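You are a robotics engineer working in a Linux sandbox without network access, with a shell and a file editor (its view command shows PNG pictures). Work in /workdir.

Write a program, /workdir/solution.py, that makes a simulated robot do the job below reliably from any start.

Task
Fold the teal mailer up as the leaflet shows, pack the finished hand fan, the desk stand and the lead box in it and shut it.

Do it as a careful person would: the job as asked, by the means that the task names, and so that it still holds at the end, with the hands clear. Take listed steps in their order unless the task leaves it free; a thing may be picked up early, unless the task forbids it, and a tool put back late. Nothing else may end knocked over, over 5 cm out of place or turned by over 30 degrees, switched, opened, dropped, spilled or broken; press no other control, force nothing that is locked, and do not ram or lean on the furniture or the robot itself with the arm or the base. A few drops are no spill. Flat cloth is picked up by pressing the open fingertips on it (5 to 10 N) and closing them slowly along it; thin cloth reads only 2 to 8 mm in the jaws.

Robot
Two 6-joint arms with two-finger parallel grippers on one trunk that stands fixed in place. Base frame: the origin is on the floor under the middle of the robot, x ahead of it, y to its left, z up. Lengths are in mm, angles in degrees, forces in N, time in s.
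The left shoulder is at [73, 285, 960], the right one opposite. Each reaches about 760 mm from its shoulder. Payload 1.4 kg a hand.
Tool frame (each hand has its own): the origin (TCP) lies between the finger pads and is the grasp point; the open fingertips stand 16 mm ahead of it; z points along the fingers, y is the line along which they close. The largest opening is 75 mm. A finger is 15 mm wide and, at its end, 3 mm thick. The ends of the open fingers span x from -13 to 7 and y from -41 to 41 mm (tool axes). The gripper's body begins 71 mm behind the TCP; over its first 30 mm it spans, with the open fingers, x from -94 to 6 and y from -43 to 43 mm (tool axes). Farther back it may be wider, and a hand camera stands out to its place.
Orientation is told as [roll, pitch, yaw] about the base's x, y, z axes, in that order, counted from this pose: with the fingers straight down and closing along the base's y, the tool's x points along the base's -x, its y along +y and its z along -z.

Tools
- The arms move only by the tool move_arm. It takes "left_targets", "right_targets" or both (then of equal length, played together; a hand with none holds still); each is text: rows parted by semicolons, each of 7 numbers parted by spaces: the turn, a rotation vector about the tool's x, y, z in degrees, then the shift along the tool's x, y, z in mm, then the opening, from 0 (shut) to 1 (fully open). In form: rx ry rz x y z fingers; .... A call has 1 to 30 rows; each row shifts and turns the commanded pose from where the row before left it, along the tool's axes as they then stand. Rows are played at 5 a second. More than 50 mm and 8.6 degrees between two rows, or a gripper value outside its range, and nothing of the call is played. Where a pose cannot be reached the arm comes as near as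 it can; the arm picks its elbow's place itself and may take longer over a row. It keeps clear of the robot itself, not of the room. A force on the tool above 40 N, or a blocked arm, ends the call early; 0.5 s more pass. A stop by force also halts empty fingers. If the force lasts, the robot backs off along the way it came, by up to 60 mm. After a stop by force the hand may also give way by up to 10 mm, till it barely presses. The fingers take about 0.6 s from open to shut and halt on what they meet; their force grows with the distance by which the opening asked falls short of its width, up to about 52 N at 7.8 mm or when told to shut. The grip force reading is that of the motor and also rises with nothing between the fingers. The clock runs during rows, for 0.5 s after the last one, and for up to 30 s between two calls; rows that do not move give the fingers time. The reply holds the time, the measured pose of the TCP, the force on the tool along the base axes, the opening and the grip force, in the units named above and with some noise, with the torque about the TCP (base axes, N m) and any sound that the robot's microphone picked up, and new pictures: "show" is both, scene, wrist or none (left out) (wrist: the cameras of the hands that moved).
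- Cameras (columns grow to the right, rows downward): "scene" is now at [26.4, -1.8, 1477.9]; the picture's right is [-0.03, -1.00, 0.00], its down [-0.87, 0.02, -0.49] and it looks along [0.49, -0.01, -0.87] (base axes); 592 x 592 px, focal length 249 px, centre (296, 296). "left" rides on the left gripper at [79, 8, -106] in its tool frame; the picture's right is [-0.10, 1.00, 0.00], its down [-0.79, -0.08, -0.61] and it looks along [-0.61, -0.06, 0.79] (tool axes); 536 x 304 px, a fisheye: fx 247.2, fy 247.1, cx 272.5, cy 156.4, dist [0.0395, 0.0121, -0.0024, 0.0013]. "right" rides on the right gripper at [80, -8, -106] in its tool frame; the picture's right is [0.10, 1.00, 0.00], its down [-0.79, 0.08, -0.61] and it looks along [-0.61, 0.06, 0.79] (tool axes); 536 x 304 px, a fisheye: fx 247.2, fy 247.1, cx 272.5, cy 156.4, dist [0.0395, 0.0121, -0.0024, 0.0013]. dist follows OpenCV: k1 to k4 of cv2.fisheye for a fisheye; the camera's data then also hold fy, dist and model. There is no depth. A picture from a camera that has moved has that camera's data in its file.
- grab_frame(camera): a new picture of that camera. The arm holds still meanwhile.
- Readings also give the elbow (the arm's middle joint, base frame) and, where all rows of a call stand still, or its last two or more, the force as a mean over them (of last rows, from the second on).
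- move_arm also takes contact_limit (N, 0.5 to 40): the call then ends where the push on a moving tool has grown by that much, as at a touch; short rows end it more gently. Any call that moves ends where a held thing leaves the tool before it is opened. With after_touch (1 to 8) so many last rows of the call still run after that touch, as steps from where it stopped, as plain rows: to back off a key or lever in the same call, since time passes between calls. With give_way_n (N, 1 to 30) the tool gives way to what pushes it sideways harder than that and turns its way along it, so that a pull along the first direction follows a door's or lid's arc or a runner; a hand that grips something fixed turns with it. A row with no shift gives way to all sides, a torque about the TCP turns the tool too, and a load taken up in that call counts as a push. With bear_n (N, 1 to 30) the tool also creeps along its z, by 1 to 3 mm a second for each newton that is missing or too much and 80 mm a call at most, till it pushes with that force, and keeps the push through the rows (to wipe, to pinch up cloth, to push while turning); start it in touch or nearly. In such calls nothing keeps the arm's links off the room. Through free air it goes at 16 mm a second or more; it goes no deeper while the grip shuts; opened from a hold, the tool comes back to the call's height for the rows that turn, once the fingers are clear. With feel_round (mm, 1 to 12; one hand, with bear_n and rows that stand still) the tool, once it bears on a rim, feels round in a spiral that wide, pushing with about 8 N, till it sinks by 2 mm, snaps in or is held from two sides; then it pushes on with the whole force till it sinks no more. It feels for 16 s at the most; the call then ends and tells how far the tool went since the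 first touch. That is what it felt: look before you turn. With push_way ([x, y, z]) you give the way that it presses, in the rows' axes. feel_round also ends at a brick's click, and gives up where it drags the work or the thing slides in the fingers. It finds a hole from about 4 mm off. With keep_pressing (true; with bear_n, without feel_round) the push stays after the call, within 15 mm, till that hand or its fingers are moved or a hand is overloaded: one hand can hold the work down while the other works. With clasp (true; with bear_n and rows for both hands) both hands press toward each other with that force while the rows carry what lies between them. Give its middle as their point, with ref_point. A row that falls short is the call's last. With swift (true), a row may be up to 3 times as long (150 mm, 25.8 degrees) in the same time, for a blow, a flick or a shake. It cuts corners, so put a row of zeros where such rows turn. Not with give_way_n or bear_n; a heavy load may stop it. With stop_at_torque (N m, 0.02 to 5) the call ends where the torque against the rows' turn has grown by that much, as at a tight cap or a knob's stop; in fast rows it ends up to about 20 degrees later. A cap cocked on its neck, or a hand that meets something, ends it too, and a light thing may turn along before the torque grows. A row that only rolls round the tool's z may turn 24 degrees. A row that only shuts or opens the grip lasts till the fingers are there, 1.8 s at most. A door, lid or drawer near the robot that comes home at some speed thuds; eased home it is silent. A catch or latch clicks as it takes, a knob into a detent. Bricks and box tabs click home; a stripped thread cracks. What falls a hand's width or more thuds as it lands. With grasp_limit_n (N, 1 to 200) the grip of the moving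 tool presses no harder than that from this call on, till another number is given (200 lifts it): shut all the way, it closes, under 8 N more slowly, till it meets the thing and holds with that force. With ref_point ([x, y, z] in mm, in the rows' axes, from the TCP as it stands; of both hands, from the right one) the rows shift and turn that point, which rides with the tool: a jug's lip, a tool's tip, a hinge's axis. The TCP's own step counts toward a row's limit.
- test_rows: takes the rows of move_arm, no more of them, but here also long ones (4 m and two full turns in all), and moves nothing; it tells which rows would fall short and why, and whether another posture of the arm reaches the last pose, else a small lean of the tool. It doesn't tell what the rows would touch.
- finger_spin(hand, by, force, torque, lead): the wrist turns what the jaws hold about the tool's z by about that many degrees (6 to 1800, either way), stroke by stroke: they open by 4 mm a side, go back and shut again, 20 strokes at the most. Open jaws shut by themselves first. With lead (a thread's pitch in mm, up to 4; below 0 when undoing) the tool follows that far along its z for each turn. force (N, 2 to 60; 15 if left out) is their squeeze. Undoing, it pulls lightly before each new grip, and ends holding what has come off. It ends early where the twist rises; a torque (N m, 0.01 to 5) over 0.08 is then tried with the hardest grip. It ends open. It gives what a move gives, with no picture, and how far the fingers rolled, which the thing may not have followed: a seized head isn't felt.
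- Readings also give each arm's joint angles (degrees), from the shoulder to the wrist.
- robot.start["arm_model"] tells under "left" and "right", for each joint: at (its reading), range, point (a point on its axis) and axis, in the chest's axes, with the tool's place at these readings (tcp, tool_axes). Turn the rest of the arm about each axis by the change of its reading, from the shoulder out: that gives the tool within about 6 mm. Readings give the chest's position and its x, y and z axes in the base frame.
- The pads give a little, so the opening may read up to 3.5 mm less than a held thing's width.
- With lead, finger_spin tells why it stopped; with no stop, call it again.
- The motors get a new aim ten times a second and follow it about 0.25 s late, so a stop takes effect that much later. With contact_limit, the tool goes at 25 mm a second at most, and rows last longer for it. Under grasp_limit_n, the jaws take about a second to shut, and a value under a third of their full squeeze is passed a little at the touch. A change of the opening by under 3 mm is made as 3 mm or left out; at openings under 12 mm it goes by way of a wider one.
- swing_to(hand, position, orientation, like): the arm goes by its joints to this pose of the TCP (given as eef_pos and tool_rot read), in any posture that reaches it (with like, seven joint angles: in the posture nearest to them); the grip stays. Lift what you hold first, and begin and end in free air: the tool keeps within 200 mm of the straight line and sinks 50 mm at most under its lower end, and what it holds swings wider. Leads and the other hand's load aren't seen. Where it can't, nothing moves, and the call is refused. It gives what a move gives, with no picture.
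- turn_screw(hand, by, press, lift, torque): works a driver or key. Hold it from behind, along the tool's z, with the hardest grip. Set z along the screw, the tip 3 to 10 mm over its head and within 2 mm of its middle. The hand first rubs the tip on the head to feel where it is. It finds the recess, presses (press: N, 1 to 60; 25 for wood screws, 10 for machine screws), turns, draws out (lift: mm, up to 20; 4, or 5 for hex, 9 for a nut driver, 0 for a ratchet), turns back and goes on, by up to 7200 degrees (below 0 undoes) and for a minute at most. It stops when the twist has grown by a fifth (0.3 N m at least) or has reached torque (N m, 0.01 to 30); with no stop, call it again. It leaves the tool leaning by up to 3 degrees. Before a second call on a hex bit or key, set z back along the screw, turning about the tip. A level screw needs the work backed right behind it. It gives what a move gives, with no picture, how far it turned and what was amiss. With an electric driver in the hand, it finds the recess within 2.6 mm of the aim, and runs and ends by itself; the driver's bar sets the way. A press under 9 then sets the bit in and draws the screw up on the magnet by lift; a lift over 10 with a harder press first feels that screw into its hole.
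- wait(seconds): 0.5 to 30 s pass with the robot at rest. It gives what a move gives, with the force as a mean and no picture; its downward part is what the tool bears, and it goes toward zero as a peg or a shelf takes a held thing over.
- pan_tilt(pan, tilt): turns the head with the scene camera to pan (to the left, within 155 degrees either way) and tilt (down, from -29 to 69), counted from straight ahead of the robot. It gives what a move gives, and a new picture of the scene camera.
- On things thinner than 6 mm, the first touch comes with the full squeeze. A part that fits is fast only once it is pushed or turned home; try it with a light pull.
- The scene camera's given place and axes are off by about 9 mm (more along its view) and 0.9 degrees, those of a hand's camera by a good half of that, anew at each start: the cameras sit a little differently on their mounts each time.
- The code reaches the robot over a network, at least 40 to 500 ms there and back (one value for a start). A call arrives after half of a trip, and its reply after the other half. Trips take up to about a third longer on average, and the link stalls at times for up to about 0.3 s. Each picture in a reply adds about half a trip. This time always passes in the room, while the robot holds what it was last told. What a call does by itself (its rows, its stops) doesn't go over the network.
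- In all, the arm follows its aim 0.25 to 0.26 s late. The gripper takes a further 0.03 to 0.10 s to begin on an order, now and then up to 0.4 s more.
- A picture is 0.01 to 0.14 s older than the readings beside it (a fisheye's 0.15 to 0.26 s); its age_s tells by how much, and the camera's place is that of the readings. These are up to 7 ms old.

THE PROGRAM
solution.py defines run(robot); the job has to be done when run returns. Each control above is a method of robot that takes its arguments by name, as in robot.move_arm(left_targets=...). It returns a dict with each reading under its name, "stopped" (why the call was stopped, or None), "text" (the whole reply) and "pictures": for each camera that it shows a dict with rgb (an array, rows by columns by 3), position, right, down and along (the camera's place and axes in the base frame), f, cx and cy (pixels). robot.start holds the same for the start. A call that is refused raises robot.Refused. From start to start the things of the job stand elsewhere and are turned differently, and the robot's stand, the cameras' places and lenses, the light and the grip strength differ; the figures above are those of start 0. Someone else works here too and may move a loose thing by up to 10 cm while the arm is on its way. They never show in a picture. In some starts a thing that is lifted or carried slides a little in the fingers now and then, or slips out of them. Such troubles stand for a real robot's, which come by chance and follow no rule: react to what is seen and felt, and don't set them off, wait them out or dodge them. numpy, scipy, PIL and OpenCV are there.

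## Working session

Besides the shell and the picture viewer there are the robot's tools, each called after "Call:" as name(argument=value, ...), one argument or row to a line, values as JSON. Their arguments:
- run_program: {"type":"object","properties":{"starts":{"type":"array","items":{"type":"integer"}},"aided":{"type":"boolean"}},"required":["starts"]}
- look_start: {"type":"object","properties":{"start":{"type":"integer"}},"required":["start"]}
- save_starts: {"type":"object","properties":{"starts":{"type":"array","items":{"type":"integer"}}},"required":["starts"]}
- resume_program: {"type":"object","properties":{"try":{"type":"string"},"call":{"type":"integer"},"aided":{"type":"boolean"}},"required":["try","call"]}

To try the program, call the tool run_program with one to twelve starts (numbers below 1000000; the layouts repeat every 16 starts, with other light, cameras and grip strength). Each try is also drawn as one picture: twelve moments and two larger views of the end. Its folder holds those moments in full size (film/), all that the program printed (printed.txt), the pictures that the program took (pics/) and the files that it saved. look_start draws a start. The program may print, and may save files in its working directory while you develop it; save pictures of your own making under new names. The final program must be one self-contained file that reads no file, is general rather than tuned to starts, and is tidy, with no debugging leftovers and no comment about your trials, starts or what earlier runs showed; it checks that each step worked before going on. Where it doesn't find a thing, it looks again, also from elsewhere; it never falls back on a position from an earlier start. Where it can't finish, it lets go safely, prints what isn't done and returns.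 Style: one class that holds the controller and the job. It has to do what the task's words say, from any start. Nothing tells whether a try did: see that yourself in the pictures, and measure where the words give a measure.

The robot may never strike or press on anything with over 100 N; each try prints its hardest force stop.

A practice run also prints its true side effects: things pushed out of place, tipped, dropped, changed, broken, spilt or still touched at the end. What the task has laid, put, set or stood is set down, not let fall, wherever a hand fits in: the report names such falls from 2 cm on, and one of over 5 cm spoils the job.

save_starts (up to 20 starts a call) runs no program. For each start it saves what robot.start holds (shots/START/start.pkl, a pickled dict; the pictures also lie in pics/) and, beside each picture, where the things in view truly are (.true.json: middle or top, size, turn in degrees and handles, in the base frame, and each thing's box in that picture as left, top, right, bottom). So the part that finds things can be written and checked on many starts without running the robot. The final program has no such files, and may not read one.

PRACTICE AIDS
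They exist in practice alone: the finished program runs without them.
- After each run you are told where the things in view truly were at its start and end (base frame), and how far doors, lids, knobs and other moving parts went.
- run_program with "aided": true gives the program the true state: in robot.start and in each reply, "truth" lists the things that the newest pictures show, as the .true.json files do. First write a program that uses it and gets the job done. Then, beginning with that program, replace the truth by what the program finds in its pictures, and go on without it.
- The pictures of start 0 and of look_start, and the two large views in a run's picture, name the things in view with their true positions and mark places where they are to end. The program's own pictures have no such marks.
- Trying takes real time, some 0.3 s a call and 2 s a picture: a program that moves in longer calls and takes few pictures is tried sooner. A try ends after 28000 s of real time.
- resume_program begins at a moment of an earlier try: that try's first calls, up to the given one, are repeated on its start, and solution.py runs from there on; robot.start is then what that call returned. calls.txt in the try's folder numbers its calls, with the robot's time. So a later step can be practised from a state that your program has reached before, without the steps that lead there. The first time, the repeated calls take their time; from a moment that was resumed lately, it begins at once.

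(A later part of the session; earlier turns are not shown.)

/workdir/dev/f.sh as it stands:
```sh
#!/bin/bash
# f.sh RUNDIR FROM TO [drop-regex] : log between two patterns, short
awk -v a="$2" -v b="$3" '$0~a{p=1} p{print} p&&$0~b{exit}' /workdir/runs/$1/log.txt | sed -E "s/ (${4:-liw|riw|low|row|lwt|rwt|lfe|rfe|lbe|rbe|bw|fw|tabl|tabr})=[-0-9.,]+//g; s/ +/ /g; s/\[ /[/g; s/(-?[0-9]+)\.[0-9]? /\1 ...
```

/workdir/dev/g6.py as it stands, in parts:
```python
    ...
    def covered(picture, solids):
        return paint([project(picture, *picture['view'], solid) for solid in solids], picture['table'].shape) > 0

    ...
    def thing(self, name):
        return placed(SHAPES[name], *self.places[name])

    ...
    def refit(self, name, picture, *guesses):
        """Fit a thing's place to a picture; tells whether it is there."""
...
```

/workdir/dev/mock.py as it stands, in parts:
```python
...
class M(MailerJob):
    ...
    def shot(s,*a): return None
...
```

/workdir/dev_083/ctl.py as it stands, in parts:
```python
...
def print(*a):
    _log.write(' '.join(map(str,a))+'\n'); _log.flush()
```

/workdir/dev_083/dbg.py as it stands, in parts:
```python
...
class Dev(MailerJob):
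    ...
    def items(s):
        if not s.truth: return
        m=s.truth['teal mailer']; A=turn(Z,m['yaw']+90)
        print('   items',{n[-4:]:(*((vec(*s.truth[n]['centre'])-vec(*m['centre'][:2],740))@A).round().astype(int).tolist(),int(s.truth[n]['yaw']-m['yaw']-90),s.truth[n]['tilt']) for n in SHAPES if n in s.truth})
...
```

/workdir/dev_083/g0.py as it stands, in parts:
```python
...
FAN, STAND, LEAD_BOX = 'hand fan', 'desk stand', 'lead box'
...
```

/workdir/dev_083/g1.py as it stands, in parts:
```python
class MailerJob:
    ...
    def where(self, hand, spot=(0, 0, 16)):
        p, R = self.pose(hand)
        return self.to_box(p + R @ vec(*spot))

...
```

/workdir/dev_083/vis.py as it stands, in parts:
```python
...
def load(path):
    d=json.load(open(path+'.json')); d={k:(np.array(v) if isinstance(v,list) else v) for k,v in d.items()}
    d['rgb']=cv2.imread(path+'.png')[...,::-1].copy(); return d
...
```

```bash
cd /workdir; grep -n "def roll_side_wall" -B2 -A62 dev/g3.py; grep -n -i "click" runs/084_start5/log.txt | cut -c1-200 | head; grep -n -i "click" runs/084_start4/log.txt | cut -c1-200 | head; ls runs/084_start5
```

```text
117-        raise Failed('the back wall does not stay upright')
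118-
119:    def roll_side_wall(self, hand):
120-        """Raise a side panel, roll its inner wall over the ears and squeeze it home."""
121-        def way(outer, top, lean, opening=0.0, reach=43.0, force=0.0, off=3.0):
122-            angles = outer + top * vec(0, 0.5, 1)
123-            along = np.array([vec(0, cosd(a), sind(a)) for a in angles])
124-            normal = np.cross(X, along[2])
125-            point = vec(-22, 113.3, 1.5) + vec(65, 6.7, reach) @ along - off * normal
126-            return point, (lean, 18, 0), opening, force * normal, (0, -37.5 * opening, 16)
127-
128-        lean, self.clicks = (52, 10, 0), 0
129-        self.go(hand, ((-35, 280, 110), lean, 0), step=35)
130-        self.steer(self.steady(70, 1, 8 * SIDE[hand]), step=14)
131-        self.go(hand, ((-35, 275, 14), lean), ((-35, 228, 12), lean), step=14)
132-        self.note_step('under', hand, cam=1)
133-        self.move(**{hand: [self.way(hand, (-35, 222, 22), lean)], self.grip[0]: [self.steady(70, down=7)]}, step=10)
134-        self.note_step('lowered', hand, cam=1)
135-        self.go(hand, way(25, 6, 52, off=10), way(45, 18, 50, off=6), way(65, 28, 42, force=1), step=12)
136-        self.note_step('65', hand)
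137-        self.go(hand, way(82, 38, 32, force=1), step=12)
138-        self.steer(self.steady(90, down=9), step=12)
139-        self.follow_grip()
140-        self.go(hand, way(90, 55, 18, 0.5, force=1.5), step=12)
141-        self.note_step('90', hand)
142-        self.go(hand, way(90, 75, 2, 0.9, force=2), way(90, 95, -12, 1, force=3), step=10)
143-        self.note_step('over', hand, cam=1)
144-        self.go(hand, way(90, 110, -12, 1, force=4), way(90, 122, -10, 0.95, force=4), step=8)
145-        self.note_step('astride', hand, cam=1)
146-        final = (-22, 110, 24), (0, 18, 0), 0, (0, 0, -3)
147-        self.go(hand, *[((-22, y, z), (lean, 18, 0), opening, (0, 0, -3))
148-                        for y, z, lean, opening in ((103, 32, -9, 0.8), (104, 29, -7, 0.62), (106, 26, -4, 0.42), (108, 24, -2, 0.22))], step=8)
149-        self.note_step('closing', hand, cam=1)
150-        self.go(hand, final, final, final, step=8)
151-        self.note_step('squeezed', hand)
152-        if not 6.5 < self.reading[hand + '_opening'] < 11:
153-            raise Failed(f'the {hand} side wall does not roll over its ears')
154-        self.angles.update({f'{hand}_{part}': 90 for part in ('outer', 'top', 'inner')})
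155-
156-    def click_side_wall(self, hand):
157-        """Press the pinched double wall down, with less and less of a squeeze, till its tabs click into the floor."""
158-        lean = (0, 18, 0)
159-        for _ in range(3):
160-            press = (-22, 110, self.where(hand)[2]), lean, 0, (0, 1.5, -25)
161-            self.go(hand, press, step=8)
162-            for limit in (13, 9.5, 7, 5):
163-                self.go(hand, press, press, grasp_limit_n=limit)
164-                self.note_step(f'pressed {limit} {self.clicks}', hand)
165-                if self.clicks > 1 or self.where(hand)[2] < 12:
166-                    break
167-            self.move(**{hand: [(*self.pose(hand), 0, np.zeros(3))]}, grasp_limit_n=200, step=12)
168-            self.note_step('relaxed', hand)
169-            if self.clicks > 1:
170-                return
171-            self.go(hand, *[((-22, 110, z), lean, 0.17) for z in (self.where(hand)[2], 38, 38)], step=8)
172-            self.pinch(((-22, 110, 38), lean, 0), hand)
173-        if not self.clicks:
174-            raise Failed(f'the tabs of the {hand} side wall do not click home')
175-
176-    def hand_over(self, hand):
177-        """Hold the mailer by the finished side wall, and let go of the front wall."""
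178-        other = OTHER[hand]
179-        self.follow_grip()
180-        self.note_grip(hand, hinged=False)
181-        self.steer(self.steady())
85:  # 232 heard: click, click
122:Stopped: the tabs of the left side wall do not click home. Not done: fold in the ears and the side walls; pack the desk stand, the lead box and the hand fan; tuck in the wings and the flap and shu
117:  # 315 heard: click, click
141:  # 369 heard: click, click
calls.txt
film
film.png
log.txt
pics
printed.txt
rec.pkl
solution.py
```

```bash
cd /workdir; cat dev/g4.py
```

```text
    # ------------------------------------------------------------------ the things

    def travel(self, hand, *points, **options):
        """Go through waypoints in straight lines, turning the hand the way that its joints allow."""
        way, (p0, R0) = [], self.goal[hand]
        for p, R, *rest in points:
            q0, q1 = self.joints_for(hand, p0, R0), self.joints_for(hand, p, R)
            if abs(q1[5] - q0[5]) > 70:
                way += [(p0 + t * (p - p0), forward(hand, q0 + t * (q1 - q0))[1], *rest) for t in (1 / 3, 2 / 3)]
            way.append((p, R, *rest))
            p0, R0 = p, R
        return self.move(**{hand: way}, **{'step': 35, **options})

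    @staticmethod
    def grasp(name, flip, pitch, roll):
        """The TCP's pose in a thing's own frame; the fan's x points to the end of its handle."""
        R = turn(X, roll) @ turn(Z, 180 * flip) @ turn(Y, pitch) @ DOWN
        along = max(2, -8 + 38 * math.tan(math.radians(38 + pitch if flip else -pitch))) if name == FAN else 0
        return vec(along, 0, 7 + 22 * abs(sind(roll))) - 16 * R[:, 2], R

    def reaches(self, name, way, place, axes):
        """Whether the arm gets to a thing that lies so, with this way (flip, pitch, roll) of holding it."""
        p, R = self.grasp(name, *way)
        p, R = place + axes @ p, axes @ R
        if (name, way) in self.awkward or (p + HAND_CORNERS @ R.T)[:, 2].min() < TABLE + 20 or off_trunk(p, R) < 20:
            return False
        return min(slack(TAKER[name], p + up * Z, R) for up in (0, 60)) > 6

    def packing_grasp(self, name, place, axes):
        """The way to hold a thing that lies so for laying it in the box; None where the arm cannot."""
        pitch = 0 if name == FAN else -20
        return next((way for way in ((0, pitch, 0), (1, pitch, 0)) if self.reaches(name, way, place, axes)), None)

    def take(self, name, way):
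        """Pick a thing up; where that fails, its place is known anew."""
        def above(back, up=0):
            (place, axes), (p, R) = self.places[name], self.grasp(name, *way)
            return place + axes @ (p - back * R[:, 2] + up * Z), axes @ R

        def stayed(limit):
            place, axes = self.places[name]
            return (self.refit(name, self.shot(hand)) and np.linalg.norm(self.places[name][0] - place) < limit
                    and np.linalg.norm(to_rotvec(self.places[name][1] @ axes.T)) < limit)

        hand, opening, hover = TAKER[name], (WIDTH[name] + 28) / 75, above(60, 20)
        reply = self.travel(hand, (*hover, 1.0, np.zeros(3)), hover)
        if not reply['stopped'] and stayed(25):
            p, R = above(0)
            reply = self.move(**{hand: [(*above(45, 5), opening), (p, R)]}, step=10, contact_limit=12)
            if not reply['stopped'] and stayed(11):
                self.settle(hand)
                self.move(**{hand: [(p, R, 0)] * 5}, grasp_limit_n=SQUEEZE[name])
                self.note_step('shut', hand)
                self.carried, self.seat = name, self.grasp(name, *way)
                if self.holds(name) and self.bear(name, (p + LIFT * Z, R), step=12):
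                    return True
                self.carried = None
                self.move(**{hand: [(p, R, opening)] * 3})
            self.move(**{hand: [hover]}, step=20)
        if 'out of reach' in reply['text']:
            self.awkward.add((name, way))
        self.search(name)
        return False

    def holds(self, name):
        return -6 < self.reading[TAKER[name] + '_opening'] - WIDTH[name] < 8

    def bear(self, name, *points, **options):
        """Carry a thing through waypoints; tells whether it is still in the hand."""
        reply = self.travel(TAKER[name], *points, **options)
        return self.holds(name) and 'left the tool' not in (reply['stopped'] or '')

    def in_the_way(self, name):
        """The map of where a thing would hinder the mailer or the hands that slide and fold it."""
        if 'left_inner' in self.angles:
            return grown(footprint(self.mailer()), 16)
        swept = placed(folded({}), self.work, np.eye(3))
        for t in np.linspace(0, 1, 7):
            swept += placed(folded({}), self.origin + t * (self.flat_place() - self.origin), turn(Z, self.yaw * (1 - t)))
        hands = [block(-400, 85, -430, 430), block(0, 300, -245, 245)] if name == FAN else [block(-400, 80, -372, 372), block(0, 300, -200, 200)]
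        return footprint(placed(hands, self.work, np.eye(3))) | grown(footprint(swept), 4)

    def flat_place(self):
        """Where the blank has room while its lid still lies on the table."""
        return np.minimum(self.work, (self.far - 326, 999, TABLE))

    def parking(self, name):
        """A way to hold a thing, and a pose out of the way to which that takes it and from which it can be packed."""
        taken = grown(self.in_the_way(name), 3) | ~grown(self.free, -4) | grown(footprint(self.others(name)), 8)
        folded_up = 'left_inner' in self.angles
        best, spots = np.linalg.norm(GROUND - (450, 320 * SIDE[TAKER[name]], TABLE), axis=-1), []
        for yaw in range(-180, 180, 15):
            room = cv2.filter2D(taken.astype(np.float32), -1, stencil(SHAPES[name], yaw)) < 0.5
            far = np.where(room, best, np.inf)
            spot = GROUND.reshape(-1, 3)[far.argmin()], turn(Z, yaw)
            way = self.packing_grasp(name, *spot)
            if room.any() and (way or not folded_up):
                spots.append((far.min() + 25 * abs(sind(yaw)) + (40 * way[0] * (name == FAN) if way else 1000), yaw, spot))
        spots = [spot for _, _, spot in sorted(spots)]
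        ways = sorted(itertools.product((0, 1), range(-50, 51, 5), range(-25, 26, 5)),
                      key=lambda way: 12 * way[0] * (name == FAN) + abs(way[1] + 5) + 1.5 * abs(way[2]))
        return next(((way, spot) for way in ways if self.reaches(name, way, *self.places[name])
                     for spot in spots if self.reaches(name, way, *spot)), None)

    def look_at_seat(self, name):
        """See how a carried thing sits in the fingers; tells by how many degrees it has turned in them."""
        def seat(x):
            return start[0] + (x[0], 0, x[1]), turn(Y, x[2]) @ start[1]

        def solids(x):
            axes = R @ seat(x)[1].T
            return placed(SHAPES[name], p - axes @ seat(x)[0], axes)

        hand, start = TAKER[name], self.seat
        picture = self.shot(hand)
        p, R = self.true_pose(hand, picture['joints'], self.error[hand], picture['lag'])
        x, shown, belied = fit_shape(picture, 'lilac', solids, np.zeros(3), vec(8, 3, 6),
                                     grown(self.covered(picture, self.others(name)), 8))
        self.seated(name, x, shown, belied, solids, (p, R))
        if shown < 0.15 or belied > 0.45 * shown:
            return 0.0
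        self.seat = seat(x)
        return abs(x[2])

    def carrying(self, place, axes, opening=0.0, push=(0, 0, 0)):
        """The waypoint that has the carried thing at this pose."""
        return place + axes @ self.seat[0], axes @ self.seat[1], opening, vec(*push)

    def put_down(self, name, place, axes):
        """Set the carried thing on the table, and look where it has come to lie."""
        hand, way = TAKER[name], self.carrying
        arrived = self.bear(name, way(place + LIFT * Z, axes), step=28)
        if arrived:
            self.look_at_seat(name)
            arrived = (self.bear(name, way(place + 12 * Z, axes), step=12)
                       and self.bear(name, way(place - Z, axes, push=-1.5 * Z), step=5))
        self.carried, self.places[name] = None, (place, axes)
        if arrived:
            p, R, *_ = way(place, axes)
            self.move(**{hand: [way(place, axes, (WIDTH[name] + 28) / 75)] * 3 + [(p - 60 * R[:, 2] + 20 * Z, R, 1), ()]}, step=20)
        if not (arrived and self.refit(name, self.shot(hand))):
            self.search(name)

    def set_aside(self, name):
        """Move a thing out of the way, turned so that it is easy to take from there; tells whether there was room."""
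        plan = self.parking(name)
        if plan is None:
            return False
        self.debug('aside', name, plan[0], self.places[name][0], plan[1][0], round(to_rotvec(plan[1][1])[2]))
        if self.take(name, plan[0]):
            self.put_down(name, *plan[1])
        self.note_step('aside', TAKER[name])
        return True

    def clear_room(self):
        """Set aside the things that lie where the mailer is to be folded."""
        for _ in range(12):
            names = [name for name in SHAPES if (footprint(self.thing(name)) & self.in_the_way(name)).sum() > 3]
            if not names:
                return
            if not any(self.set_aside(name) for name in names):
                break
        raise Failed('there is no room to fold the mailer')

    def lay(self, name, flip):
        """Lay the carried thing in the box: the fan along the front wall, the others along the back wall.

        The hand leans toward the robot on its way, to keep clear of the lid.
        """
        def way(x, y, z, tilt, opening=0.0, push=(0, 0, 0)):
            return self.carrying(self.to_base((x, y, z)), self.axes() @ turn(Y, -tilt) @ level, opening, push)

        hand, side, (x, y) = TAKER[name], SIDE[TAKER[name]], BERTH[name]
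        level, opening = turn(Z, 180 * flip - 90 * side), (WIDTH[name] + (3 if name == FAN else 9)) / 75
        if name == FAN:
            over, down = [(-12, 235, 95, 13), (-10, y, 95, 13)], [(-12, y, 72, 10), (-18, y, 44, 5), (-20, y, 26, 3), (x, y, 13, 1)]
            rest, away = (x, y, 3, 0), [(x, y, 40, 4), (x, y, 100, 13)]
        else:
            over, down = [(-15, -190, 90, 15), (-10, y, 90, 28), (14, y, 60, 28)], [(x - 2, y, 26, 28)]
            rest, away = (x, y, 12, 28), [(30, y, 40, 28), (-5, y, 100, 28)]
        start, axes = self.to_box(self.places[name][0]), self.places[name][1]
        height = 92 if abs(start[0]) < 64 and abs(start[1]) < 113 else 45
        out = [self.carrying(self.to_base((start[0], across, height)), axes)
               for across in (start[1], side * max(side * start[1], 300))]
        beside = -12, 300 * side, 45, 0
        if not self.bear(name, *out, way(*beside)):
            return
        for _ in range(3):
            self.locate()
            if self.look_at_seat(name) > 14:
                break
            if not self.bear(name, *[way(*point) for point in over]):
                return
            self.settle(hand)
            self.note_step('over', hand, cam=1)
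            self.items()
            if not (self.bear(name, *[way(*point) for point in down], step=11)
                    and self.bear(name, way(*rest, push=-2 * Z), step=5)):
                return
            self.note_step('down', hand)
            if self.pose(hand)[0][2] < way(*rest)[0][2] + 9:
                self.carried, self.places[name] = None, (self.to_base((x, y, 0)), self.axes() @ level)
                self.move(**{hand: [way(*rest, opening)] * 3 + [way(*point, opening) for point in away]}, step=16)
                self.go(hand, ((-40, 190, 120), (0, 18, 70)), ((-30, 280, 130), (0, 10, 70)), step=35)
                return
            if not self.bear(name, *[way(*point) for point in (down[0], *over[::-1], beside)], step=20):
                return
        if height > 90:
            self.put_down(name, self.to_base((-12, 300 * side, 0)), self.axes() @ level)
        elif self.bear(name, out[-1]):
            self.put_down(name, *self.places[name])

    def in_berth(self, name):
        """Whether a thing lies in its part of the box."""
        corners = self.to_box(np.vstack(self.thing(name)))
        low, high = (-70, 32) if name == FAN else (8, 72)
        return low < corners[:, 0].min() and corners[:, 0].max() < high and np.abs(corners[:, 1]).max() < 108

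    def pack(self, name):
        """Take a thing and lay it in the box, till it is seen to lie there."""
        for _ in range(8):
            if self.in_berth(name):
                self.packed.append(name)
                return
            way = self.packing_grasp(name, *self.places[name])
            if way is None:
                if not self.set_aside(name):
                    break
            elif self.take(name, way):
                self.lay(name, way[0])
                lost, self.carried = self.carried, None
                picture = self.shot('scene')
                self.locate(picture)
                if lost or not self.refit(name, picture):
                    self.search(name)
                self.items()
        raise Failed(f'the {name} could not be packed')
```

```bash
cd /workdir; W=230 dev/f.sh 084_start4 "MARK fold_sides" "spot.425" | tail -22; grep -m1 "412 stopped" runs/084_start4/log.txt; sed -n '410,414p' runs/084_start4/calls.txt | cut -c1-300; ls runs/084_start4/pics | tail -30 | head -12; W=200 dev/f.sh 084_start0 "MARK surveyed" "spot.93" | tail; ls runs/084_start0/pics | tail -22
```

```text
== MARK fold_sides call 377 t 563.5
 spot[379] desk stand right [511 -320 0] d= [-1 -3] 0 q 0.93 0.06
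 spot[381] desk stand right [511 -319 -0] d= [-1 -2] -0 q 0.93 0.07
[386 578s] shut: r [125 -368 8] e=[1 -1 1] F=[1 -1 -0] o=43 | box 378 46 1 0 rwing=-3 
 locate[389] d= [2 -1] -0 q 0.92 0.05 
 seat[390] desk stand [-3 4 -1] q 0.69 0.06 d= [0 -1 -2] tilt 2
[396 591s] over: r [5 40 68] e=[-2 -4 -1] F=[0 1 0] o=35 | box 378 46 1 0 l=4 
 items {' fan': (149, 345, 22, -92, 0), 'tand': (4, 35, 71, 91, 27), ' box': (36, -412, 11, 177, 0)}
[399 594s] down: r [33 45 18] e=[-2 1 -3] F=[-1 -0 0] o=35 | box 378 46 1 0 l=4 
 locate[402] d= [1 -1] -0 q 0.87 0.06 
 spot[402] desk stand scene [423 96 91] d= [5 0] -2 q 0.87 0.11
 items {' fan': (148, 345, 22, -92, 0), 'tand': (40, 49, 16, 93, 0), ' box': (35, -412, 11, 177, 0)}
 spot[404] lead box right [419 -367 -2] d= [-1 -2] -0 q 0.78 0.03
 # 405 stopped in row 8 (right hand): the force on the tool changed by as much as was asked; the commanded pose now lies on the row's line, as far along as t
 spot[409] lead box scene [422 -372 177] d= [1 -6] -0 q 0.81 0.05
 spot[411] lead box right [425 -367 178] d= [4 -2] 0 q 0.79 0.04
 # 412 stopped in row 9 (right hand): the force on the tool changed by as much as was asked; the commanded pose now lies on the row's line, as far along as t
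 spot[416] lead box scene [422 -372 177] d= [1 -6] -0 q 0.81 0.05
 spot[418] lead box right [426 -367 178] d= [5 -2 ] 0 q 0.78 0.03
 # 419 stopped in row 9 (right hand): the force on the tool changed by as much as was asked; the commanded pose now lies on the row's line, as far along as t
 spot[423] lead box scene [422 -372 177] d= [1 -7 ] -0 q 0.82 0.05
 spot[425] lead box right [427 -367 178 ] d= [6 -1] 0 q 0.79 0.03
  # 412 stopped in row 9 (right hand): the force on the tool changed by as much as was asked; the commanded pose now lies on the row's line, as far along as t
410 617.9 s move_arm
411 618.1 s grab_frame
412 623.1 s move_arm
413 624.6 s move_arm
414 625.9 s move_arm
434_right.json
434_right.png
439_scene.json
439_scene.png
441_right.json
441_right.png
446_scene.json
446_scene.png
448_right.json
448_right.png
453_scene.json
453_scene.png
 spot[78] hand fan left [600 199 95 ] d= [-35 -23] -1 q 0.65 0.16
 spot[81] hand fan scene [639 227 95] d= [4 4] -0 q 0.94 0.07
[82 148s] aside: l [-155 536 199] e=[-7 -4 -4] F=[1 -0 0] o=75 | box 402 -107 2 0 
aside hand fan (0, -5, -15) [639 227 ] [520 340 740] 105
 spot[84] hand fan left [592 212 89] d= [-42 -11 ] -6 q 0.64 0.14
 spot[87] hand fan scene [640 227 95] d= [4 4] -0 q 0.94 0.06
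[88 160s] aside: l [-151 537 201] e=[-3 -3 -2] F=[0 0 0] o=75 | box 402 -107 2 0 
aside hand fan (0, -5, -15) [640 227 ] [520 340 740] 105
 spot[90] hand fan left [601 197 95] d= [-34 -26] -0 q 0.66 0.15
 spot[93] hand fan scene [639 227 95] d= [4 4] -0 q 0.94 0.07
121_scene.json
121_scene.png
123_left.json
123_left.png
127_scene.json
127_scene.png
128_scene.json
128_scene.png
130_left.json
130_left.png
134_scene.json
134_scene.png
135_scene.json
135_scene.png
137_left.json
137_left.png
141_scene.json
141_scene.png
142_scene.json
142_scene.png
149_scene.json
149_scene.png
```

```bash
cd /workdir; cat dev/g6.py; cat dev/g7.py | head -46; cat dev/dbg.py | head -80
```

```text
    # ------------------------------------------------------------------ finding

    def classify(self, picture):
        """Tell bare table, teal card and lilac apart by their colours against the table's.

        For the last two, each pixel gets its share of that colour, and whether that share tells anything.
        """
        rgb = cv2.GaussianBlur(picture['rgb'].astype(np.float32), (0, 0), 0.7)
        r, g, b = np.moveaxis(rgb / self.table_colour[picture['name']], -1, 0)
        red, blue = (r - g) / (r + g + 0.1), (b - g) / (b + g + 0.1)
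        table = ((np.abs(red) < 0.04) | (rgb[..., 0] > 245) & (red < 0)) & (np.abs(blue) < 0.045) & (g > 0.3)
        card = (red < -0.22) & (blue < 0.145)
        lilac = (red + blue > 0.15) & (red > -0.06) & (red < 0.09) & (g > 0.2)
        picture['table'] = table
        picture['card'] = np.clip(-red / 0.3 - 0.1, 0, 1), table | card | grown(table, 2) & grown(card, 2)
        rest = table | card
        share = np.clip(np.where(grown(card, 2), 1 + red / 0.3, blue / 0.15 - 0.15), 0, 1)
        picture['lilac'] = np.where(rest, 0, np.where(lilac, 1, share)), rest | lilac | grown(rest, 2) & grown(lilac, 2)

    @staticmethod
    def ground_map(picture, mask, height=0.0):
        return np.nan_to_num(sample(mask.astype(np.float32), project(picture, *picture['view'], GROUND + height * Z))) > 0.5

    @staticmethod
    def covered(picture, solids):
        return paint([project(picture, *picture['view'], solid) for solid in solids], picture['table'].shape) > 0

    def mailer(self):
        return placed(folded(self.angles), self.origin, self.axes())

    def thing(self, name):
        return placed(SHAPES[name], *self.places[name])

    def locate(self, picture=None, **doubts):
        """Fit the mailer's place, and the angles of the creases that are named with their doubts, to a picture.

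        Tells whether the picture bears the fit out.
        """
        def solids(x):
            return placed(folded(dict(zip(names, x[3:]))), vec(*x[:2], TABLE), turn(Z, x[2]))

        def fit(*shift):
            guess = np.r_[np.r_[self.origin[:2], self.yaw] + shift, [self.angles.get(name, 0) for name in names]]
            spread = np.r_[(25, 25, 8) if whole else (6, 2, 1), [doubts.get(name, 2.5) for name in names]]
            return fit_shape(picture, 'card', solids, guess, spread, self.other_teal if whole else None)

        picture = picture or self.shot('scene')
        whole = picture['name'] == 'scene'
        names = list({**{name: 0 for name, angle in self.angles.items() if angle}, **doubts})
        fits = [fit(0, 0, 0)]
        if whole and fits[0][2] > 0.11:
            fits += [fit(*shift) for shift in np.vstack([np.eye(3), -np.eye(3)]) * (70, 70, 25)]
        x, shown, belied = min(fits, key=lambda found: found[2] / (found[1] + 0.1))
        self.origin, self.yaw = vec(*x[:2], TABLE), x[2]
        if whole and self.angles.get('front'):
            self.origin = self.to_base((-3, 0, 0))           # the front wall's shaded foot does not show as teal
        self.angles.update({name: angle for name, angle in zip(names, x[3:]) if name in doubts})
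        self.located(shown, belied, doubts)
        return shown > 0.08 and belied < 0.13

    def survey(self):
        """Map the free part of the table, choose where to fold, and find the three things."""
        picture = self.shot('scene')
        blank = grown(self.covered(picture, self.mailer()), 3)
        self.other_teal = grown((picture['card'][0] > 0.3) & ~blank, 2) & ~blank
        bare = self.ground_map(picture, picture['table'] | blank | grown(picture['lilac'][0] > 0.5, 3))
        _, parts = cv2.connectedComponents(grown(grown(grown(bare, 2), -6), 4).astype(np.uint8))
        row, column = ((self.origin - GROUND[0, 0])[:2] / CELL).astype(int)
        self.free = parts == parts[row, column]
        xs, ys = GROUND[:, 0, 0], GROUND[0, :, 1]
        taken = self.free[np.abs(xs - self.origin[0] - 80) < 100].mean(0) < 0.8
        y = ys[taken & (ys < self.origin[1])].max(initial=-700) + 400
        self.first, y = ('left', -45) if y < -30 else ('right', np.clip(y, 45, 100))
        taken = self.free[:, np.abs(ys - y) < 110].mean(1) < 0.8
        self.far = xs[taken & (xs > self.origin[0])].min(initial=1000)
        self.work = vec(385, y, TABLE)
        self.debug('survey', self.work, self.far)
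        for name in SHAPES:
            if not self.spot(name, picture, self.free):
                self.search(name)
        if self.brightness(picture, STAND) > self.brightness(picture, LEAD_BOX):
            self.places[STAND], self.places[LEAD_BOX] = self.places[LEAD_BOX], self.places[STAND]
            for name in (STAND, LEAD_BOX):
                self.refit(name, picture)

    def brightness(self, picture, name):
        return picture['bright'][self.covered(picture, self.thing(name))].mean()

    def others(self, name):
        return [solid for other in self.places if other != name for solid in self.thing(other)]

    def refit(self, name, picture, *guesses):
        """Fit a thing's place to a picture; tells whether it is there."""
        def pose(x):
            return vec(*x[:2], TABLE), turn(Z, x[2])

        front = self.mailer()[1:2] if self.angles.get('front') else []
        ignore = grown(self.covered(picture, self.others(name) + front), 2 if picture['name'] == 'scene' else 8)
        fits = [fit_shape(picture, 'lilac', lambda x: placed(SHAPES[name], *pose(x)), np.r_[place[:2], to_rotvec(axes)[2]],
                          vec(12, 12, 15), ignore) for place, axes in guesses or [self.places[name]]]
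        x, shown, belied = min(fits, key=lambda fit: fit[2] / (fit[1] + 0.1))
        self.spotted(name, picture, x, shown, belied)
        if shown < 0.3 or belied > 0.45 * shown:
            return False
        self.places[name] = pose(x)
        return True

    def spot(self, name, picture, region):
        """Look for a thing anywhere in a region of the table."""
        lilac = (picture['lilac'][0] > 0.5) & ~grown(self.covered(picture, self.others(name)), 3)
        score, place, yaw = best_match(self.ground_map(picture, lilac, 18) & region, SHAPES[name], range(-180, 180, 10))
        return score > 0.3 and self.refit(name, picture, (place, turn(Z, yaw)), (place, turn(Z, yaw + 180)))

    def search(self, name):
        """Look for a thing with the arms out of the view, and then with the hands' cameras."""
        self.rise(*HANDS)
        self.park(*HANDS)
        region = grown(self.free, 12)
        if self.spot(name, self.shot('scene'), region):
            return
        for hand in (TAKER[name], OTHER[TAKER[name]]):
            for x, y in ((330, 400), (330, 200)):
                self.move(**{hand: [(vec(x, y * SIDE[hand], 1010), DOWN), ()]}, step=45)
                if self.spot(name, self.shot(hand), region):
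                    return
            self.park(hand)
        raise Failed(f'the {name} was not found')

    def rise(self, *hands):
        """Take hands straight up, out of what stands on the table."""
        self.move(**{hand: [(np.maximum(p, (-999, -999, TABLE + 170)), R, None, np.zeros(3))]
                     for hand in hands for p, R in [self.goal[hand]]}, step=35)

    # ------------------------------------------------------------------ the job

    def prepare(self):
        """Calibrate, clear the table where the mailer is to be folded, and slide it there."""
        for hand in HANDS:
            self.swing(hand, vec(240, 430 * SIDE[hand], 960), DOWN)
        if not any(self.calibrate() for _ in range(3)):
            raise Failed('the cameras could not be calibrated on the mailer')
        self.survey()
        self.mark('surveyed')
        self.clear_room()
        self.rise(*HANDS)
        self.park(*HANDS)
        self.locate()
        self.mark('cleared')
        self.place_box(self.flat_place())

    def fold_walls(self):
        self.raise_back_wall(self.first)
        self.mark('back wall')
        self.raise_front_wall(OTHER[self.first])
        self.shift_box(*self.work[:2] - (10, 0))

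    def fold_sides(self):
        first, second = self.first, OTHER[self.first]
        self.fold_ears(first)
        self.dress_back_wall(first)
        self.roll_side_wall(first)
        self.click_side_wall(first)
        self.mark('first side')
        self.hand_over(first)
        self.fold_ears(second)
        self.roll_side_wall(second)
        self.click_side_wall(second)
        self.follow_grip()
        self.leave_side_wall(*HANDS)
        self.angles.update(front=90, back=89, lid=1, flap=1, left_wing=2, right_wing=2)
        if not self.locate():
            raise Failed('the box does not stand as it should')
        self.note_step('sides left', 'left')

    def pack_things(self):
        for name in (STAND, LEAD_BOX, FAN):
            self.pack(name)

import pickle, time, base64
np.set_printoptions(precision=1, suppress=True, linewidth=200)
_log=open('log.txt','w')
def print(*a):
    _log.write(' '.join(map(str,a))+'\n'); _log.flush()
KEEP=None
class Dev(MailerJob):
    ncall=0; tough=1
    def __init__(s,robot,state=None):
        s.truth={}; s.rec=[]; s.snaps={}
        super().__init__(robot); s.note(robot.start)
        if state:
            s.__dict__.update(pickle.loads(base64.b64decode(state)))
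    def note(s,r):
        for t in r.get('truth') or []: s.truth[t['name'].replace('teal mailer ','').replace('finished ','')]=dict(t,t=r.get('t'),n=s.ncall+1)
    def snap(s):
        s.snaps[s.ncall]=pickle.dumps({k:v for k,v in s.__dict__.items() if k not in('robot','reading','rec','snaps')})
    def call(s,control,**a):
        r=super().call(control,**a); s.note(r); s.ncall+=1
        extra=[l for l in r['text'].split('\n') if not l.startswith(('t:','left_','right_','chest','head','left joints','right joints','stops so far'))]
        if r.get('stopped') or (extra and control!='grab_frame'): print('  #',s.ncall,re.sub(r'the commanded pose is now the measured one|.the readings are from after the stop.|approached as far as the arm can: |the force on the tool passed its limit','',' '.join(extra) or r.get('stopped'))[:150])
        s.rec.append(dict(n=s.ncall,control=control,args=a,cmd=dict(s.command),goal=dict(s.goal),push=dict(s.push),heading=dict(s.heading),r={k:v for k,v in r.items() if k!='pictures'},pics={k:{a:b for a,b in v.items() if a!='rgb'} for k,v in r.get('pictures',{}).items()},box=(s.origin,s.yaw)))
        if (r.get('stopped') and 'force' in r['stopped'] or 'out of reach' in r['text']) and not getattr(s,'tough',0): raise RuntimeError('stop')
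        return r
    def play(s,aims,**o):
        r=super().play(aims,**o); s.rec[-1]['cmd']=dict(s.command); return r
    def mark(s,tag):
        s.snap(); print('== MARK',tag,'call',s.ncall,'t',s.reading['t'])
        want={'back wall':{'back wall':72},'fold_walls':{'back wall':70,'front wall':70},'first side':{f'{s.first} inner wall':75,f'{s.first} outer wall':80},
              'fold_sides':{'right inner wall':75,'left inner wall':75,'right outer wall':80,'left outer wall':80},'flap':{'tuck flap':45},'wings':{'left lid wing':40,'right lid wing':40},
              'wings in':{'left lid wing':75,'right lid wing':75,'lid':18}}.get(tag,{})
        for k,v in want.items():
            if s.truth and s.truth[k]['n']>s.ncall-4 and s.truth[k]['now']<v and getattr(s,'strict',1): print(f'BAD {tag}: {k} {s.truth[k]["now"]}')
    def save(s):
        pickle.dump(dict(rec=s.rec,snaps=s.snaps),open('rec.pkl','wb'))
    def ang(s,tag=''):
        t=s.reading['t']; m=s.truth.get('teal mailer')
        if not m: return
        short=lambda n:''.join(w[0] for w in n.split())
        print(f'[{s.ncall}]',tag,'| box',*(int(v) for v in m['centre']),int(m['yaw']+90),m['tilt'],' '.join(f"{short(n)}={v['now']:.0f}" for n,v in sorted(s.truth.items()) if 'now' in v and v['t']==t and abs(v['now'])>=1))
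    def rep(s,h,spot=(0,0,16)):
        p,R=s.pose(h); g,G=s.goal[h]
        return f"{h[0]} {s.where(h,spot)} e={s.axes().T@(p+R@vec(*spot)-g-G@vec(*spot))} r={np.linalg.norm(to_rotvec(R@G.T)):.1f} F={s.axes().T@vec(*s.reading[h+'_wrist_force'])} o={s.reading[h+'_opening']}"
    def note_step(s,tag,hand,spot=(0,0,16),cam=None):
        s.call('grab_frame',camera='scene'); n=s.ncall
        if cam or getattr(s,'wrist',0): s.call('grab_frame',camera=hand)
        s.snap()
        if not s.truth: return print(f"[{s.ncall}] {tag}:",s.rep(hand))
        m=s.truth['teal mailer']; short=lambda n:''.join(w[0] for w in n.split()).replace('llw','lwing').replace('rlw','rwing')
        t=s.reading['t']
        print(f"[{s.ncall} {t:.0f}s] {tag}:",s.rep(hand,vec(*spot)*vec(1,SIDE[hand],1)),'| box',*(int(v) for v in m['centre']),int(m['yaw']+90),m['tilt'],' '.join(f"{short(k)}={v['now']:.0f}" for k,v in sorted(s.truth.items()) if 'now' in v and v.get('n',0)>=n and abs(v['now'])>=2),s.tabs())
    def tabs(s):
        out=''
        for h in HANDS:
            try: a=np.cumsum([s.truth[f'{h} {n}']['now'] for n in ('outer wall','wall top','inner wall')])
            except KeyError: continue
            if a[2]>240: out+=f" tab{h[0]}={113.3+vec(65,6.7,67)@np.cos(np.radians(a)):.1f},{1.5+vec(65,6.7,67)@np.sin(np.radians(a)):.1f}"
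        return out
    def debug(s,*a): print(*a)
    def truebox(s):
        m=s.truth['teal mailer']; s.origin=vec(*m['centre'][:2],TABLE)+getattr(s,'dO',0); s.yaw=m['yaw']+90+getattr(s,'dY',0)
    def located(s,shown,belied,doubts):
        m=s.truth.get('teal mailer')
        if not m: return print('  locate',s.origin[:2],round(s.yaw,1),round(shown,2),round(belied,2),{k:round(s.angles[k]) for k in doubts})
        yaw=m['yaw']+90; o=vec(*m['centre'][:2],TABLE)+turn(Z,yaw)@vec(-64*(1-cosd(m['tilt'])),0,0)
        def tr(k): return m['tilt'] if k=='floor' else s.truth.get({'front':'front wall','back':'back wall','flap':'tuck flap'}.get(k,k.replace('_wing',' lid wing').replace('_',' ')),{}).get('now',0)
        print(f'  locate[{s.ncall}] d=',(s.origin-o-getattr(s,'dO',0))[:2],round(s.yaw-yaw-getattr(s,'dY',0),1),'q',round(shown,2),round(belied,2),' '.join(f"{k}={tr(k):.0f}{s.angles[k]-tr(k):+.0f}" for k in doubts))
    def spotted(s,name,pic,x,shown,belied):
        t=s.truth.get(name)
        if not t: return print('  spot',name,pic['name'],x,round(shown,2),round(belied,2))
        per=360 if name==FAN else 180
        print(f'  spot[{s.ncall}]',name,pic['name'],x,'d=',x[:2]-t['centre'][:2]-getattr(s,'dO',vec(0,0))[:2],round((x[2]-t['yaw']+per/2)%per-per/2,1),'q',round(shown,2),round(belied,2))
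    def seated(s,name,x,shown,belied,solids,pose):
        t=s.truth.get(name); v=np.vstack(solids(x)); v0=np.vstack(solids(x*0))
        ax=pose[1]@(turn(Y,x[2])@s.seat[1]).T; c=pose[0]-ax@(s.seat[0]+(x[0],0,x[1]))+ax@vec(0,0,{FAN:22,STAND:13,LEAD_BOX:11}[name])
        print(f'  seat[{s.ncall}]',name,x,'q',round(shown,2),round(belied,2),*(('d=',(c-vec(*t['centre'])-getattr(s,'dO',0))@ax,'tilt',t['tilt']) if t else ()))
    def survey(s):
        if s.truth: s.tie()
        super().survey()
    def items(s):
```

```bash
cd /workdir; python3 - <<'E'
import cv2,numpy as np,pickle,glob
a=cv2.imread('runs/084_start0/pics/123_left.png'); b=cv2.imread('runs/084_start4/pics/441_right.png')
c=cv2.imread('runs/084_start0/pics/127_scene.png')[100:404,28:564]; d=cv2.imread('runs/084_start4/pics/439_scene.png')[100:404,28:564]
cv2.imwrite('view/a.png',np.vstack([np.hstack([a,b]),np.hstack([c,d])]))
np.set_printoptions(precision=1,suppress=True,linewidth=200)
R=pickle.load(open('runs/084_start4/rec.pkl','rb'))['rec']
for r in R:
    if r['n'] in (378,380,403,405,410,412,419):
        x=r['r']; print(r['n'],r['control'],{k:v for k,v in r['args'].items() if 'targets' not in k},x['right_eef_pos'],x['right_tool_rot'],x['right_wrist_force'],x['right_joint angles'],r['goal']['right'][0])
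        if r['n']==412: print(r['args']['right_targets']); print(x['stopped'])
E
```

```text
378 move_arm {} [494.4, -317.6, 836.7] [-1.7, -22.1, 1.0] [-2.6, 0.1, -0.1] [-1.8, 31.4, 0.0, 98.1, 28.4, 90.7, -2.6] [ 488.3 -319.1  838.4]
380 move_arm {'contact_limit': 12} [509.5, -320.9, 758.7] [-2.9, -21.7, 1.2] [-3.3, -0.6, 1.4] [-1.7, 43.5, 0.0, 97.8, 17.0, 91.8, -2.7] [ 506.5 -320.5  762. ]
403 move_arm {} [403.1, -365.7, 836.5] [-2.3, -21.4, -1.3] [-3.2, 0.9, 0.6] [-10.3, 15.5, 0.0, 121.5, 21.5, 89.0, -8.3] [ 399.  -367.1  838.4]
405 move_arm {'contact_limit': 12} [412.4, -367.0, 777.0] [-2.4, -20.6, -2.0] [-0.9, 0.5, 4.1] [-10.0, 26.3, 0.0, 122.8, 10.2, 89.6, -7.5] [ 413.9 -367.5  762. ]
410 move_arm {} [394.5, -370.0, 834.5] [-2.3, -21.2, -1.9] [-0.7, -1.1, 0.9] [-11.2, 14.4, 0.0, 123.4, 20.8, 89.0, -8.7] [ 396.5 -370.9  838.4]
412 move_arm {'contact_limit': 12} [418.0, -369.7, 776.1] [-4.1, -21.0, -1.1] [0.1, 1.0, 4.0] [-9.5, 27.1, 0.0, 122.0, 9.6, 91.1, -7.8] [ 419.6 -367.3  762. ]
0.773 -2.022 -0.265 -15.265 -2.365 3.578 0.853; -0.557 1.778 -0.898 15.552 3.671 9.999 0.853; -0.337 0.184 -0.911 2.689 1.911 7.673 0.853; -0.304 -0.062 -0.932 0.695 1.593 7.328 0.853; 0.272 -0.485 0.768 -3.390 -0.124 9.170 0.853; 0.343 -1.041 0.758 -7.891 -0.740 8.658 0.853; 0.229 -0.338 0.400 -2.015 -0.016 9.634 0.853; 0.025 0.017 0.002 1.077 0.595 10.038 0.853; -0.006 0.012 0.002 1.069 0.691 10.033 0.853
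stopped in row 9 (right hand): the force on the tool changed by as much as was asked; the commanded pose now lies on the row's line, as far along as the tool got
419 move_arm {'contact_limit': 12} [419.2, -368.6, 776.6] [-3.6, -21.0, -1.2] [0.9, 0.2, 4.3] [-9.6, 27.2, 0.0, 121.6, 9.9, 90.6, -7.8] [ 420.8 -367.1  762. ]
```

View /workdir/view/a.png

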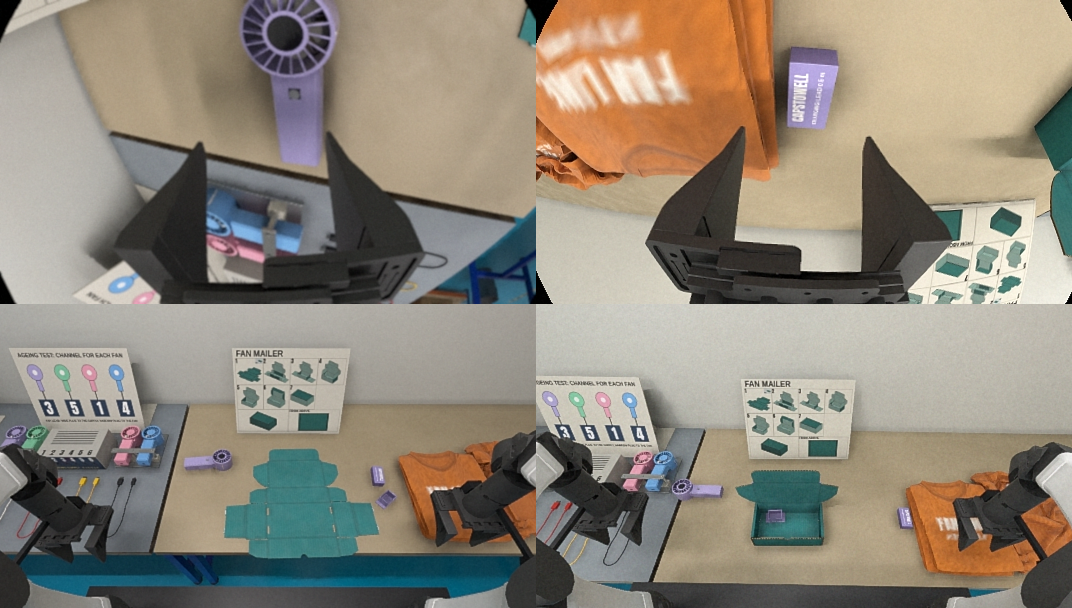

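```bash
cd /workdir; grep -E "^aside|survey|calibrated|again" runs/084_start4/log.txt | cut -c1-160;  grep -E "^aside|survey|calibrated|again|tie" runs/084_start0/log.txt | head -6| cut -c1-160; sed -n 80,120p dev/dbg.py; cat > dev/t5.py <<'E'
exec(open('/workdir/dev/sim.py').read())
class R0: pass
def load(run,call,pic):
    D=pickle.load(open(f'/workdir/runs/{run}/rec.pkl','rb')); k=max(n for n in D['snaps'] if n<=call)
    s=MailerJob.__new__(MailerJob); s.__dict__.update(pickle.loads(D['snaps'][k]))
    r=[r for r in D['rec'] if r['n']==call][0]; s.reading=r['r']; s.command=r['cmd']; s.push=r['push']; s.heading=r['heading']; s.goal=r['goal']
    cam=pic.split('_')[1]; p=dict(r['pics'][cam]); p['rgb']=cv2.imread(f'/workdir/runs/{run}/pics/{pic}.png')[...,::-1].copy()
    s.spotted=lambda *a:print(a[0],a[2:]); s.located=lambda *a:print(a)
    return s,s.shot(cam,dict(pictures={cam:p}))
if __name__=='__main__':
    s,p=load('084_start0',102,'123_left')
    print(s.places[FAN],s.table_colour)
    a=p['rgb'][...,::-1].copy()
    def outline(col):
        m=s.covered(p,s.thing(FAN)).astype(np.uint8); cv2.drawContours(a,cv2.findContours(m,0,1)[0],-1,col,1)
    outline((0,255,0)); s.refit(FAN,p); outline((0,0,255))
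    sh,kn=p['lilac']; b=np.dstack([sh*255,sh*255,np.where(kn,sh*255,120)]).astype(np.uint8)
    cv2.imwrite('view/a.png',np.hstack([a,b]))
E
python3 dev/t5.py
```

```text
calibrated sllllllllrrrrrrrr 0.98 3.33 [324.1  42.7 740. ] -3.731453365139153
again [1.  0.1]
survey [385.  45. 740.] 712.0
== MARK surveyed call 43 t 64.8
aside hand fan (0, -5, 0) [550.8 310.5 740. ] [524. 396. 740.] -90
aside desk stand (0, -5, 0) [ 421.3 -286.8  740. ] [ 512. -320.  740.] 0
aside lead box (0, -5, -25) [ 656.9 -134.1  740. ] [ 412. -364.  740.] 0
aside lead box (0, -5, -25) [ 658.8 -134.3  740. ] [ 412. -364.  740.] 0
aside lead box (1, 0, -25) [ 678.5 -131.6  740. ] [ 412. -364.  740.] -180
aside lead box (0, -30, -25) [ 687.  -127.8  740. ] [ 412. -364.  740.] 0
[199 320s] wing again: r [ 191.  -112.6   49. ] e=[ 1.1  1.  -0.5] r=0.2 F=[-0.9 -0.8 -0.1] o=2.0 | box 375 44 742 1 0 bw=13 l=7 rwing=32 
[218 345s] wing again: r [ 166.1 -112.2   75.6] e=[6.5 3.5 7.2] r=1.7 F=[ 1.1  1.5 -0.6] o=2.0 | box 366 42 743 -3 1 bw=29 l=6 rwing=19 
[281 446s] wing again: r [  85.4 -116.4  114.8] e=[-1.2  0.  -1.1] r=0.5 F=[-2.8 -1.6  0.6] o=2.0 | box 370 45 741 1 0 bw=74 fw=69 l=7 rbe=83 rfe=96 rwing=5 
calibrated sllllllllrrrrrrrr 0.95 2.43 [ 402.4 -106.9  740. ] 1.4946233130285511
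again [1.5 0.1]
tie [0.4 0.1 0. ] -0.5053766869714451
survey [385. -45. 740.] 812.0
== MARK surveyed call 43 t 66.9
aside hand fan (0, -5, -15) [645.5 228.  740. ] [520. 340. 740.] 105
    def items(s):
        if not s.truth: return
        m=s.truth['teal mailer']; A=turn(Z,m['yaw']+90)
        print('   items',{n[-4:]:(*((vec(*s.truth[n]['centre'])-vec(*m['centre'][:2],740))@A).round().astype(int).tolist(),int(s.truth[n]['yaw']-m['yaw']-90),s.truth[n]['tilt']) for n in SHAPES if n in s.truth})
    def two(s,tag,cam=None):
        s.note_step(tag,'left',(0,37.5*s.opening['left']+1,16),cam); print('       ',s.rep('right',(0,-37.5*s.opening['right']-1,16)))
    def tie(s):
        m=s.truth['teal mailer']; s.dO=s.origin-vec(*m['centre'][:2],TABLE); s.dY=s.yaw-m['yaw']-90; print('tie',s.dO,s.dY)
def run(robot):
    s=Dev(robot,globals().get('STATE') if robot.start['t']>1 else None)
    try: exp(s)
    except Exception:
        import traceback,sys; e=sys.exc_info(); print('EXC',repr(e[1]),[f'{f.name}:{f.lineno}' for f in traceback.extract_tb(e[2])])
    s.mark('end'); s.save()Traceback (most recent call last):
  File "/workdir/dev/t5.py", line 11, in <module>
    s,p=load('084_start0',102,'123_left')
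        ~~~~^^^^^^^^^^^^^^^^^^^^^^^^^^^^^
  File "/workdir/dev/t5.py", line 9, in load
    return s,s.shot(cam,dict(pictures={cam:p}))
             ~~~~~~^^^^^^^^^^^^^^^^^^^^^^^^^^^^
  File "<string>", line 537, in shot
  File "<string>", line 359, in read_pose
KeyError: 'left_tool_rot'
```

View /workdir/view/a.png

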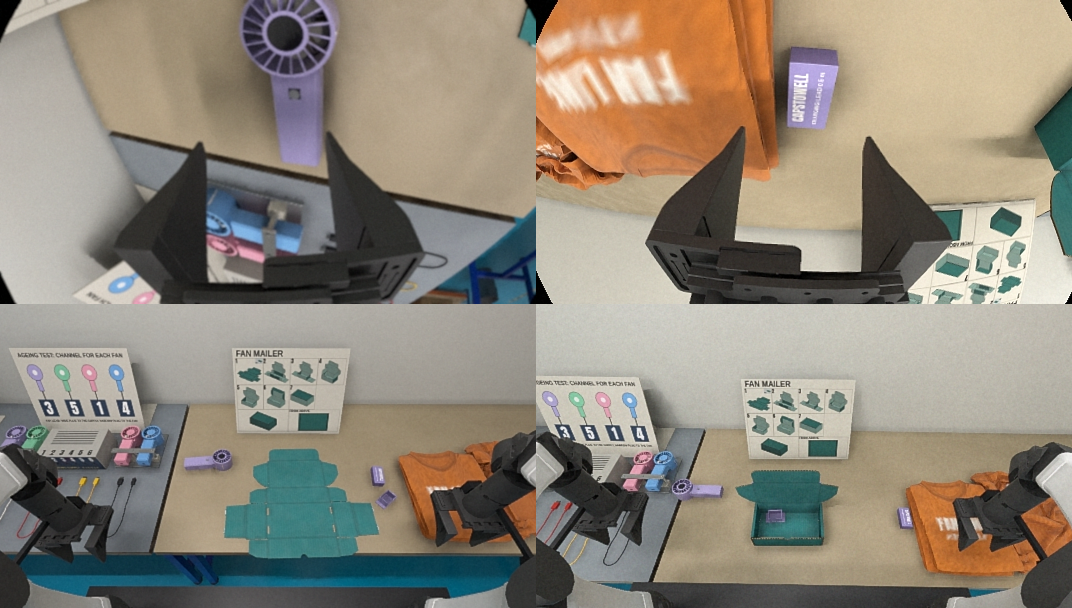

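```bash
cd /workdir; sed -i "s/s.reading=r\['r'\];/s.reading=[x['r'] for x in D['rec'] if x['n']<=call and 'left_eef_pos' in x['r']][-1];/" dev/t5.py; python3 dev/t5.py; W=210 dev/f.sh 084_start4 "^aside lead box" "MARK cleared" | head -40
```

```text
(array([639.6, 227.5, 740. ]), array([[-0.1, -1. ,  0. ],
       [ 1. , -0.1,  0. ],
       [ 0. ,  0. ,  1. ]])) {'scene': array([163.7, 147.6, 121.6]), 'left': array([177.5, 162.2, 137.1]), 'right': array([201.5, 188.1, 158.2])}
hand fan (array([602.8, 197.2,  95.3]), np.float32(0.6568635), np.float32(0.15670443))
aside lead box (0, -5, -25) [656 -134 ] [412 -364 740] 0
 spot[76] lead box right [650 -135 83 ] d= [-0 -3] -1 q 0.73 0.04
 spot[78] lead box right [653 -134 83 ] d= [2 -2] -1 q 0.77 0.03
[83 129s] shut: r [334 -159 14] e=[-3 -3 -2 ] F=[1 0 0] o=42 | box 324 43 -4 0 
 spot[89] lead box scene [658 -134 90] d= [3 -3 ] 5 q 0.73 0.07
[90 140s] aside: r [-53 -475 203] e=[0 2 -0] F=[1 -1 0] o=74 | box 324 43 -4 0 
aside lead box (0, -5, -25) [658 -134 ] [412 -364 740] 0
 spot[92] lead box right [660 -132 84] d= [5 -0] -0 q 0.74 0.03
 spot[94] lead box right [655 -135 84] d= [0 -3] -0 q 0.76 0.03
[96 153s] shut: r [353 -147 22] e=[6 4 6] F=[3 1 0] o=29 | box 324 43 -4 0 
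 spot[101] lead box scene [-24 676 0] d= [-699 807] -83 q 0 0.0
 spot[103] lead box right [707 676 0 ] d= [32 807] -83 q 0 0.01
 spot[105] lead box right [678 -131 81] d= [3 -0] -1 q 0.75 0.07
[106 166s] aside: r [18 -240 252] e=[-3 1 -1] F=[-2 -0 -0] o=74 | box 324 43 -4 0 
aside lead box (1, 0, -25) [678 -131 ] [412 -364 740] -180
 spot[108] lead box right [675 -130 83] d= [0 0] 0 q 0.74 0.03
 spot[110] lead box right [677 -131 83 ] d= [2 0] -0 q 0.77 0.03
[115 181s] shut: r [364 -152 18 ] e=[2 -2 1] F=[-6 -2 0] o=42 | box 324 43 -4 0 
 spot[121] lead box scene [-24 676 0] d= [-707 804] -90 q 0 0.0
 spot[123] lead box right [716 660 70] d= [32 788] -20 q 0 0.01
 spot[125] lead box right [687 -127 89] d= [3 0] -0 q 0.75 0.1
[126 197s] aside: r [18 -239 250] e=[-3 2 -3] F=[-2 -0 -1] o=75 | box 324 43 -4 0 
aside lead box (0, -30, -25) [687 -127 ] [412 -364 740] 0
 spot[128] lead box right [682 -131 89] d= [-0 -3] -0 q 0.77 0.03
 spot[130] lead box right [687 -127 89] d= [4 0] -0 q 0.76 0.02
[135 214s] shut: r [366 -147 16] e=[-2 2 0] F=[2 0 -0] o=39 | box 324 43 -4 0 
 seat[138] lead box [2 -2 -2 ] q 0.64 0.07 d= [-1 0 3] tilt 6
 spot[142] lead box right [425 -368 -2] d= [3 -2] -0 q 0.77 0.02
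[143 224s] aside: r [81 -381 76] e=[-2 -1 -2] F=[1 -0 -1 ] o=74 | box 324 43 -4 0 
 locate[146] d= [0 0] -0 q 0.95 0.04 
== MARK cleared call 146 t 228.1
```

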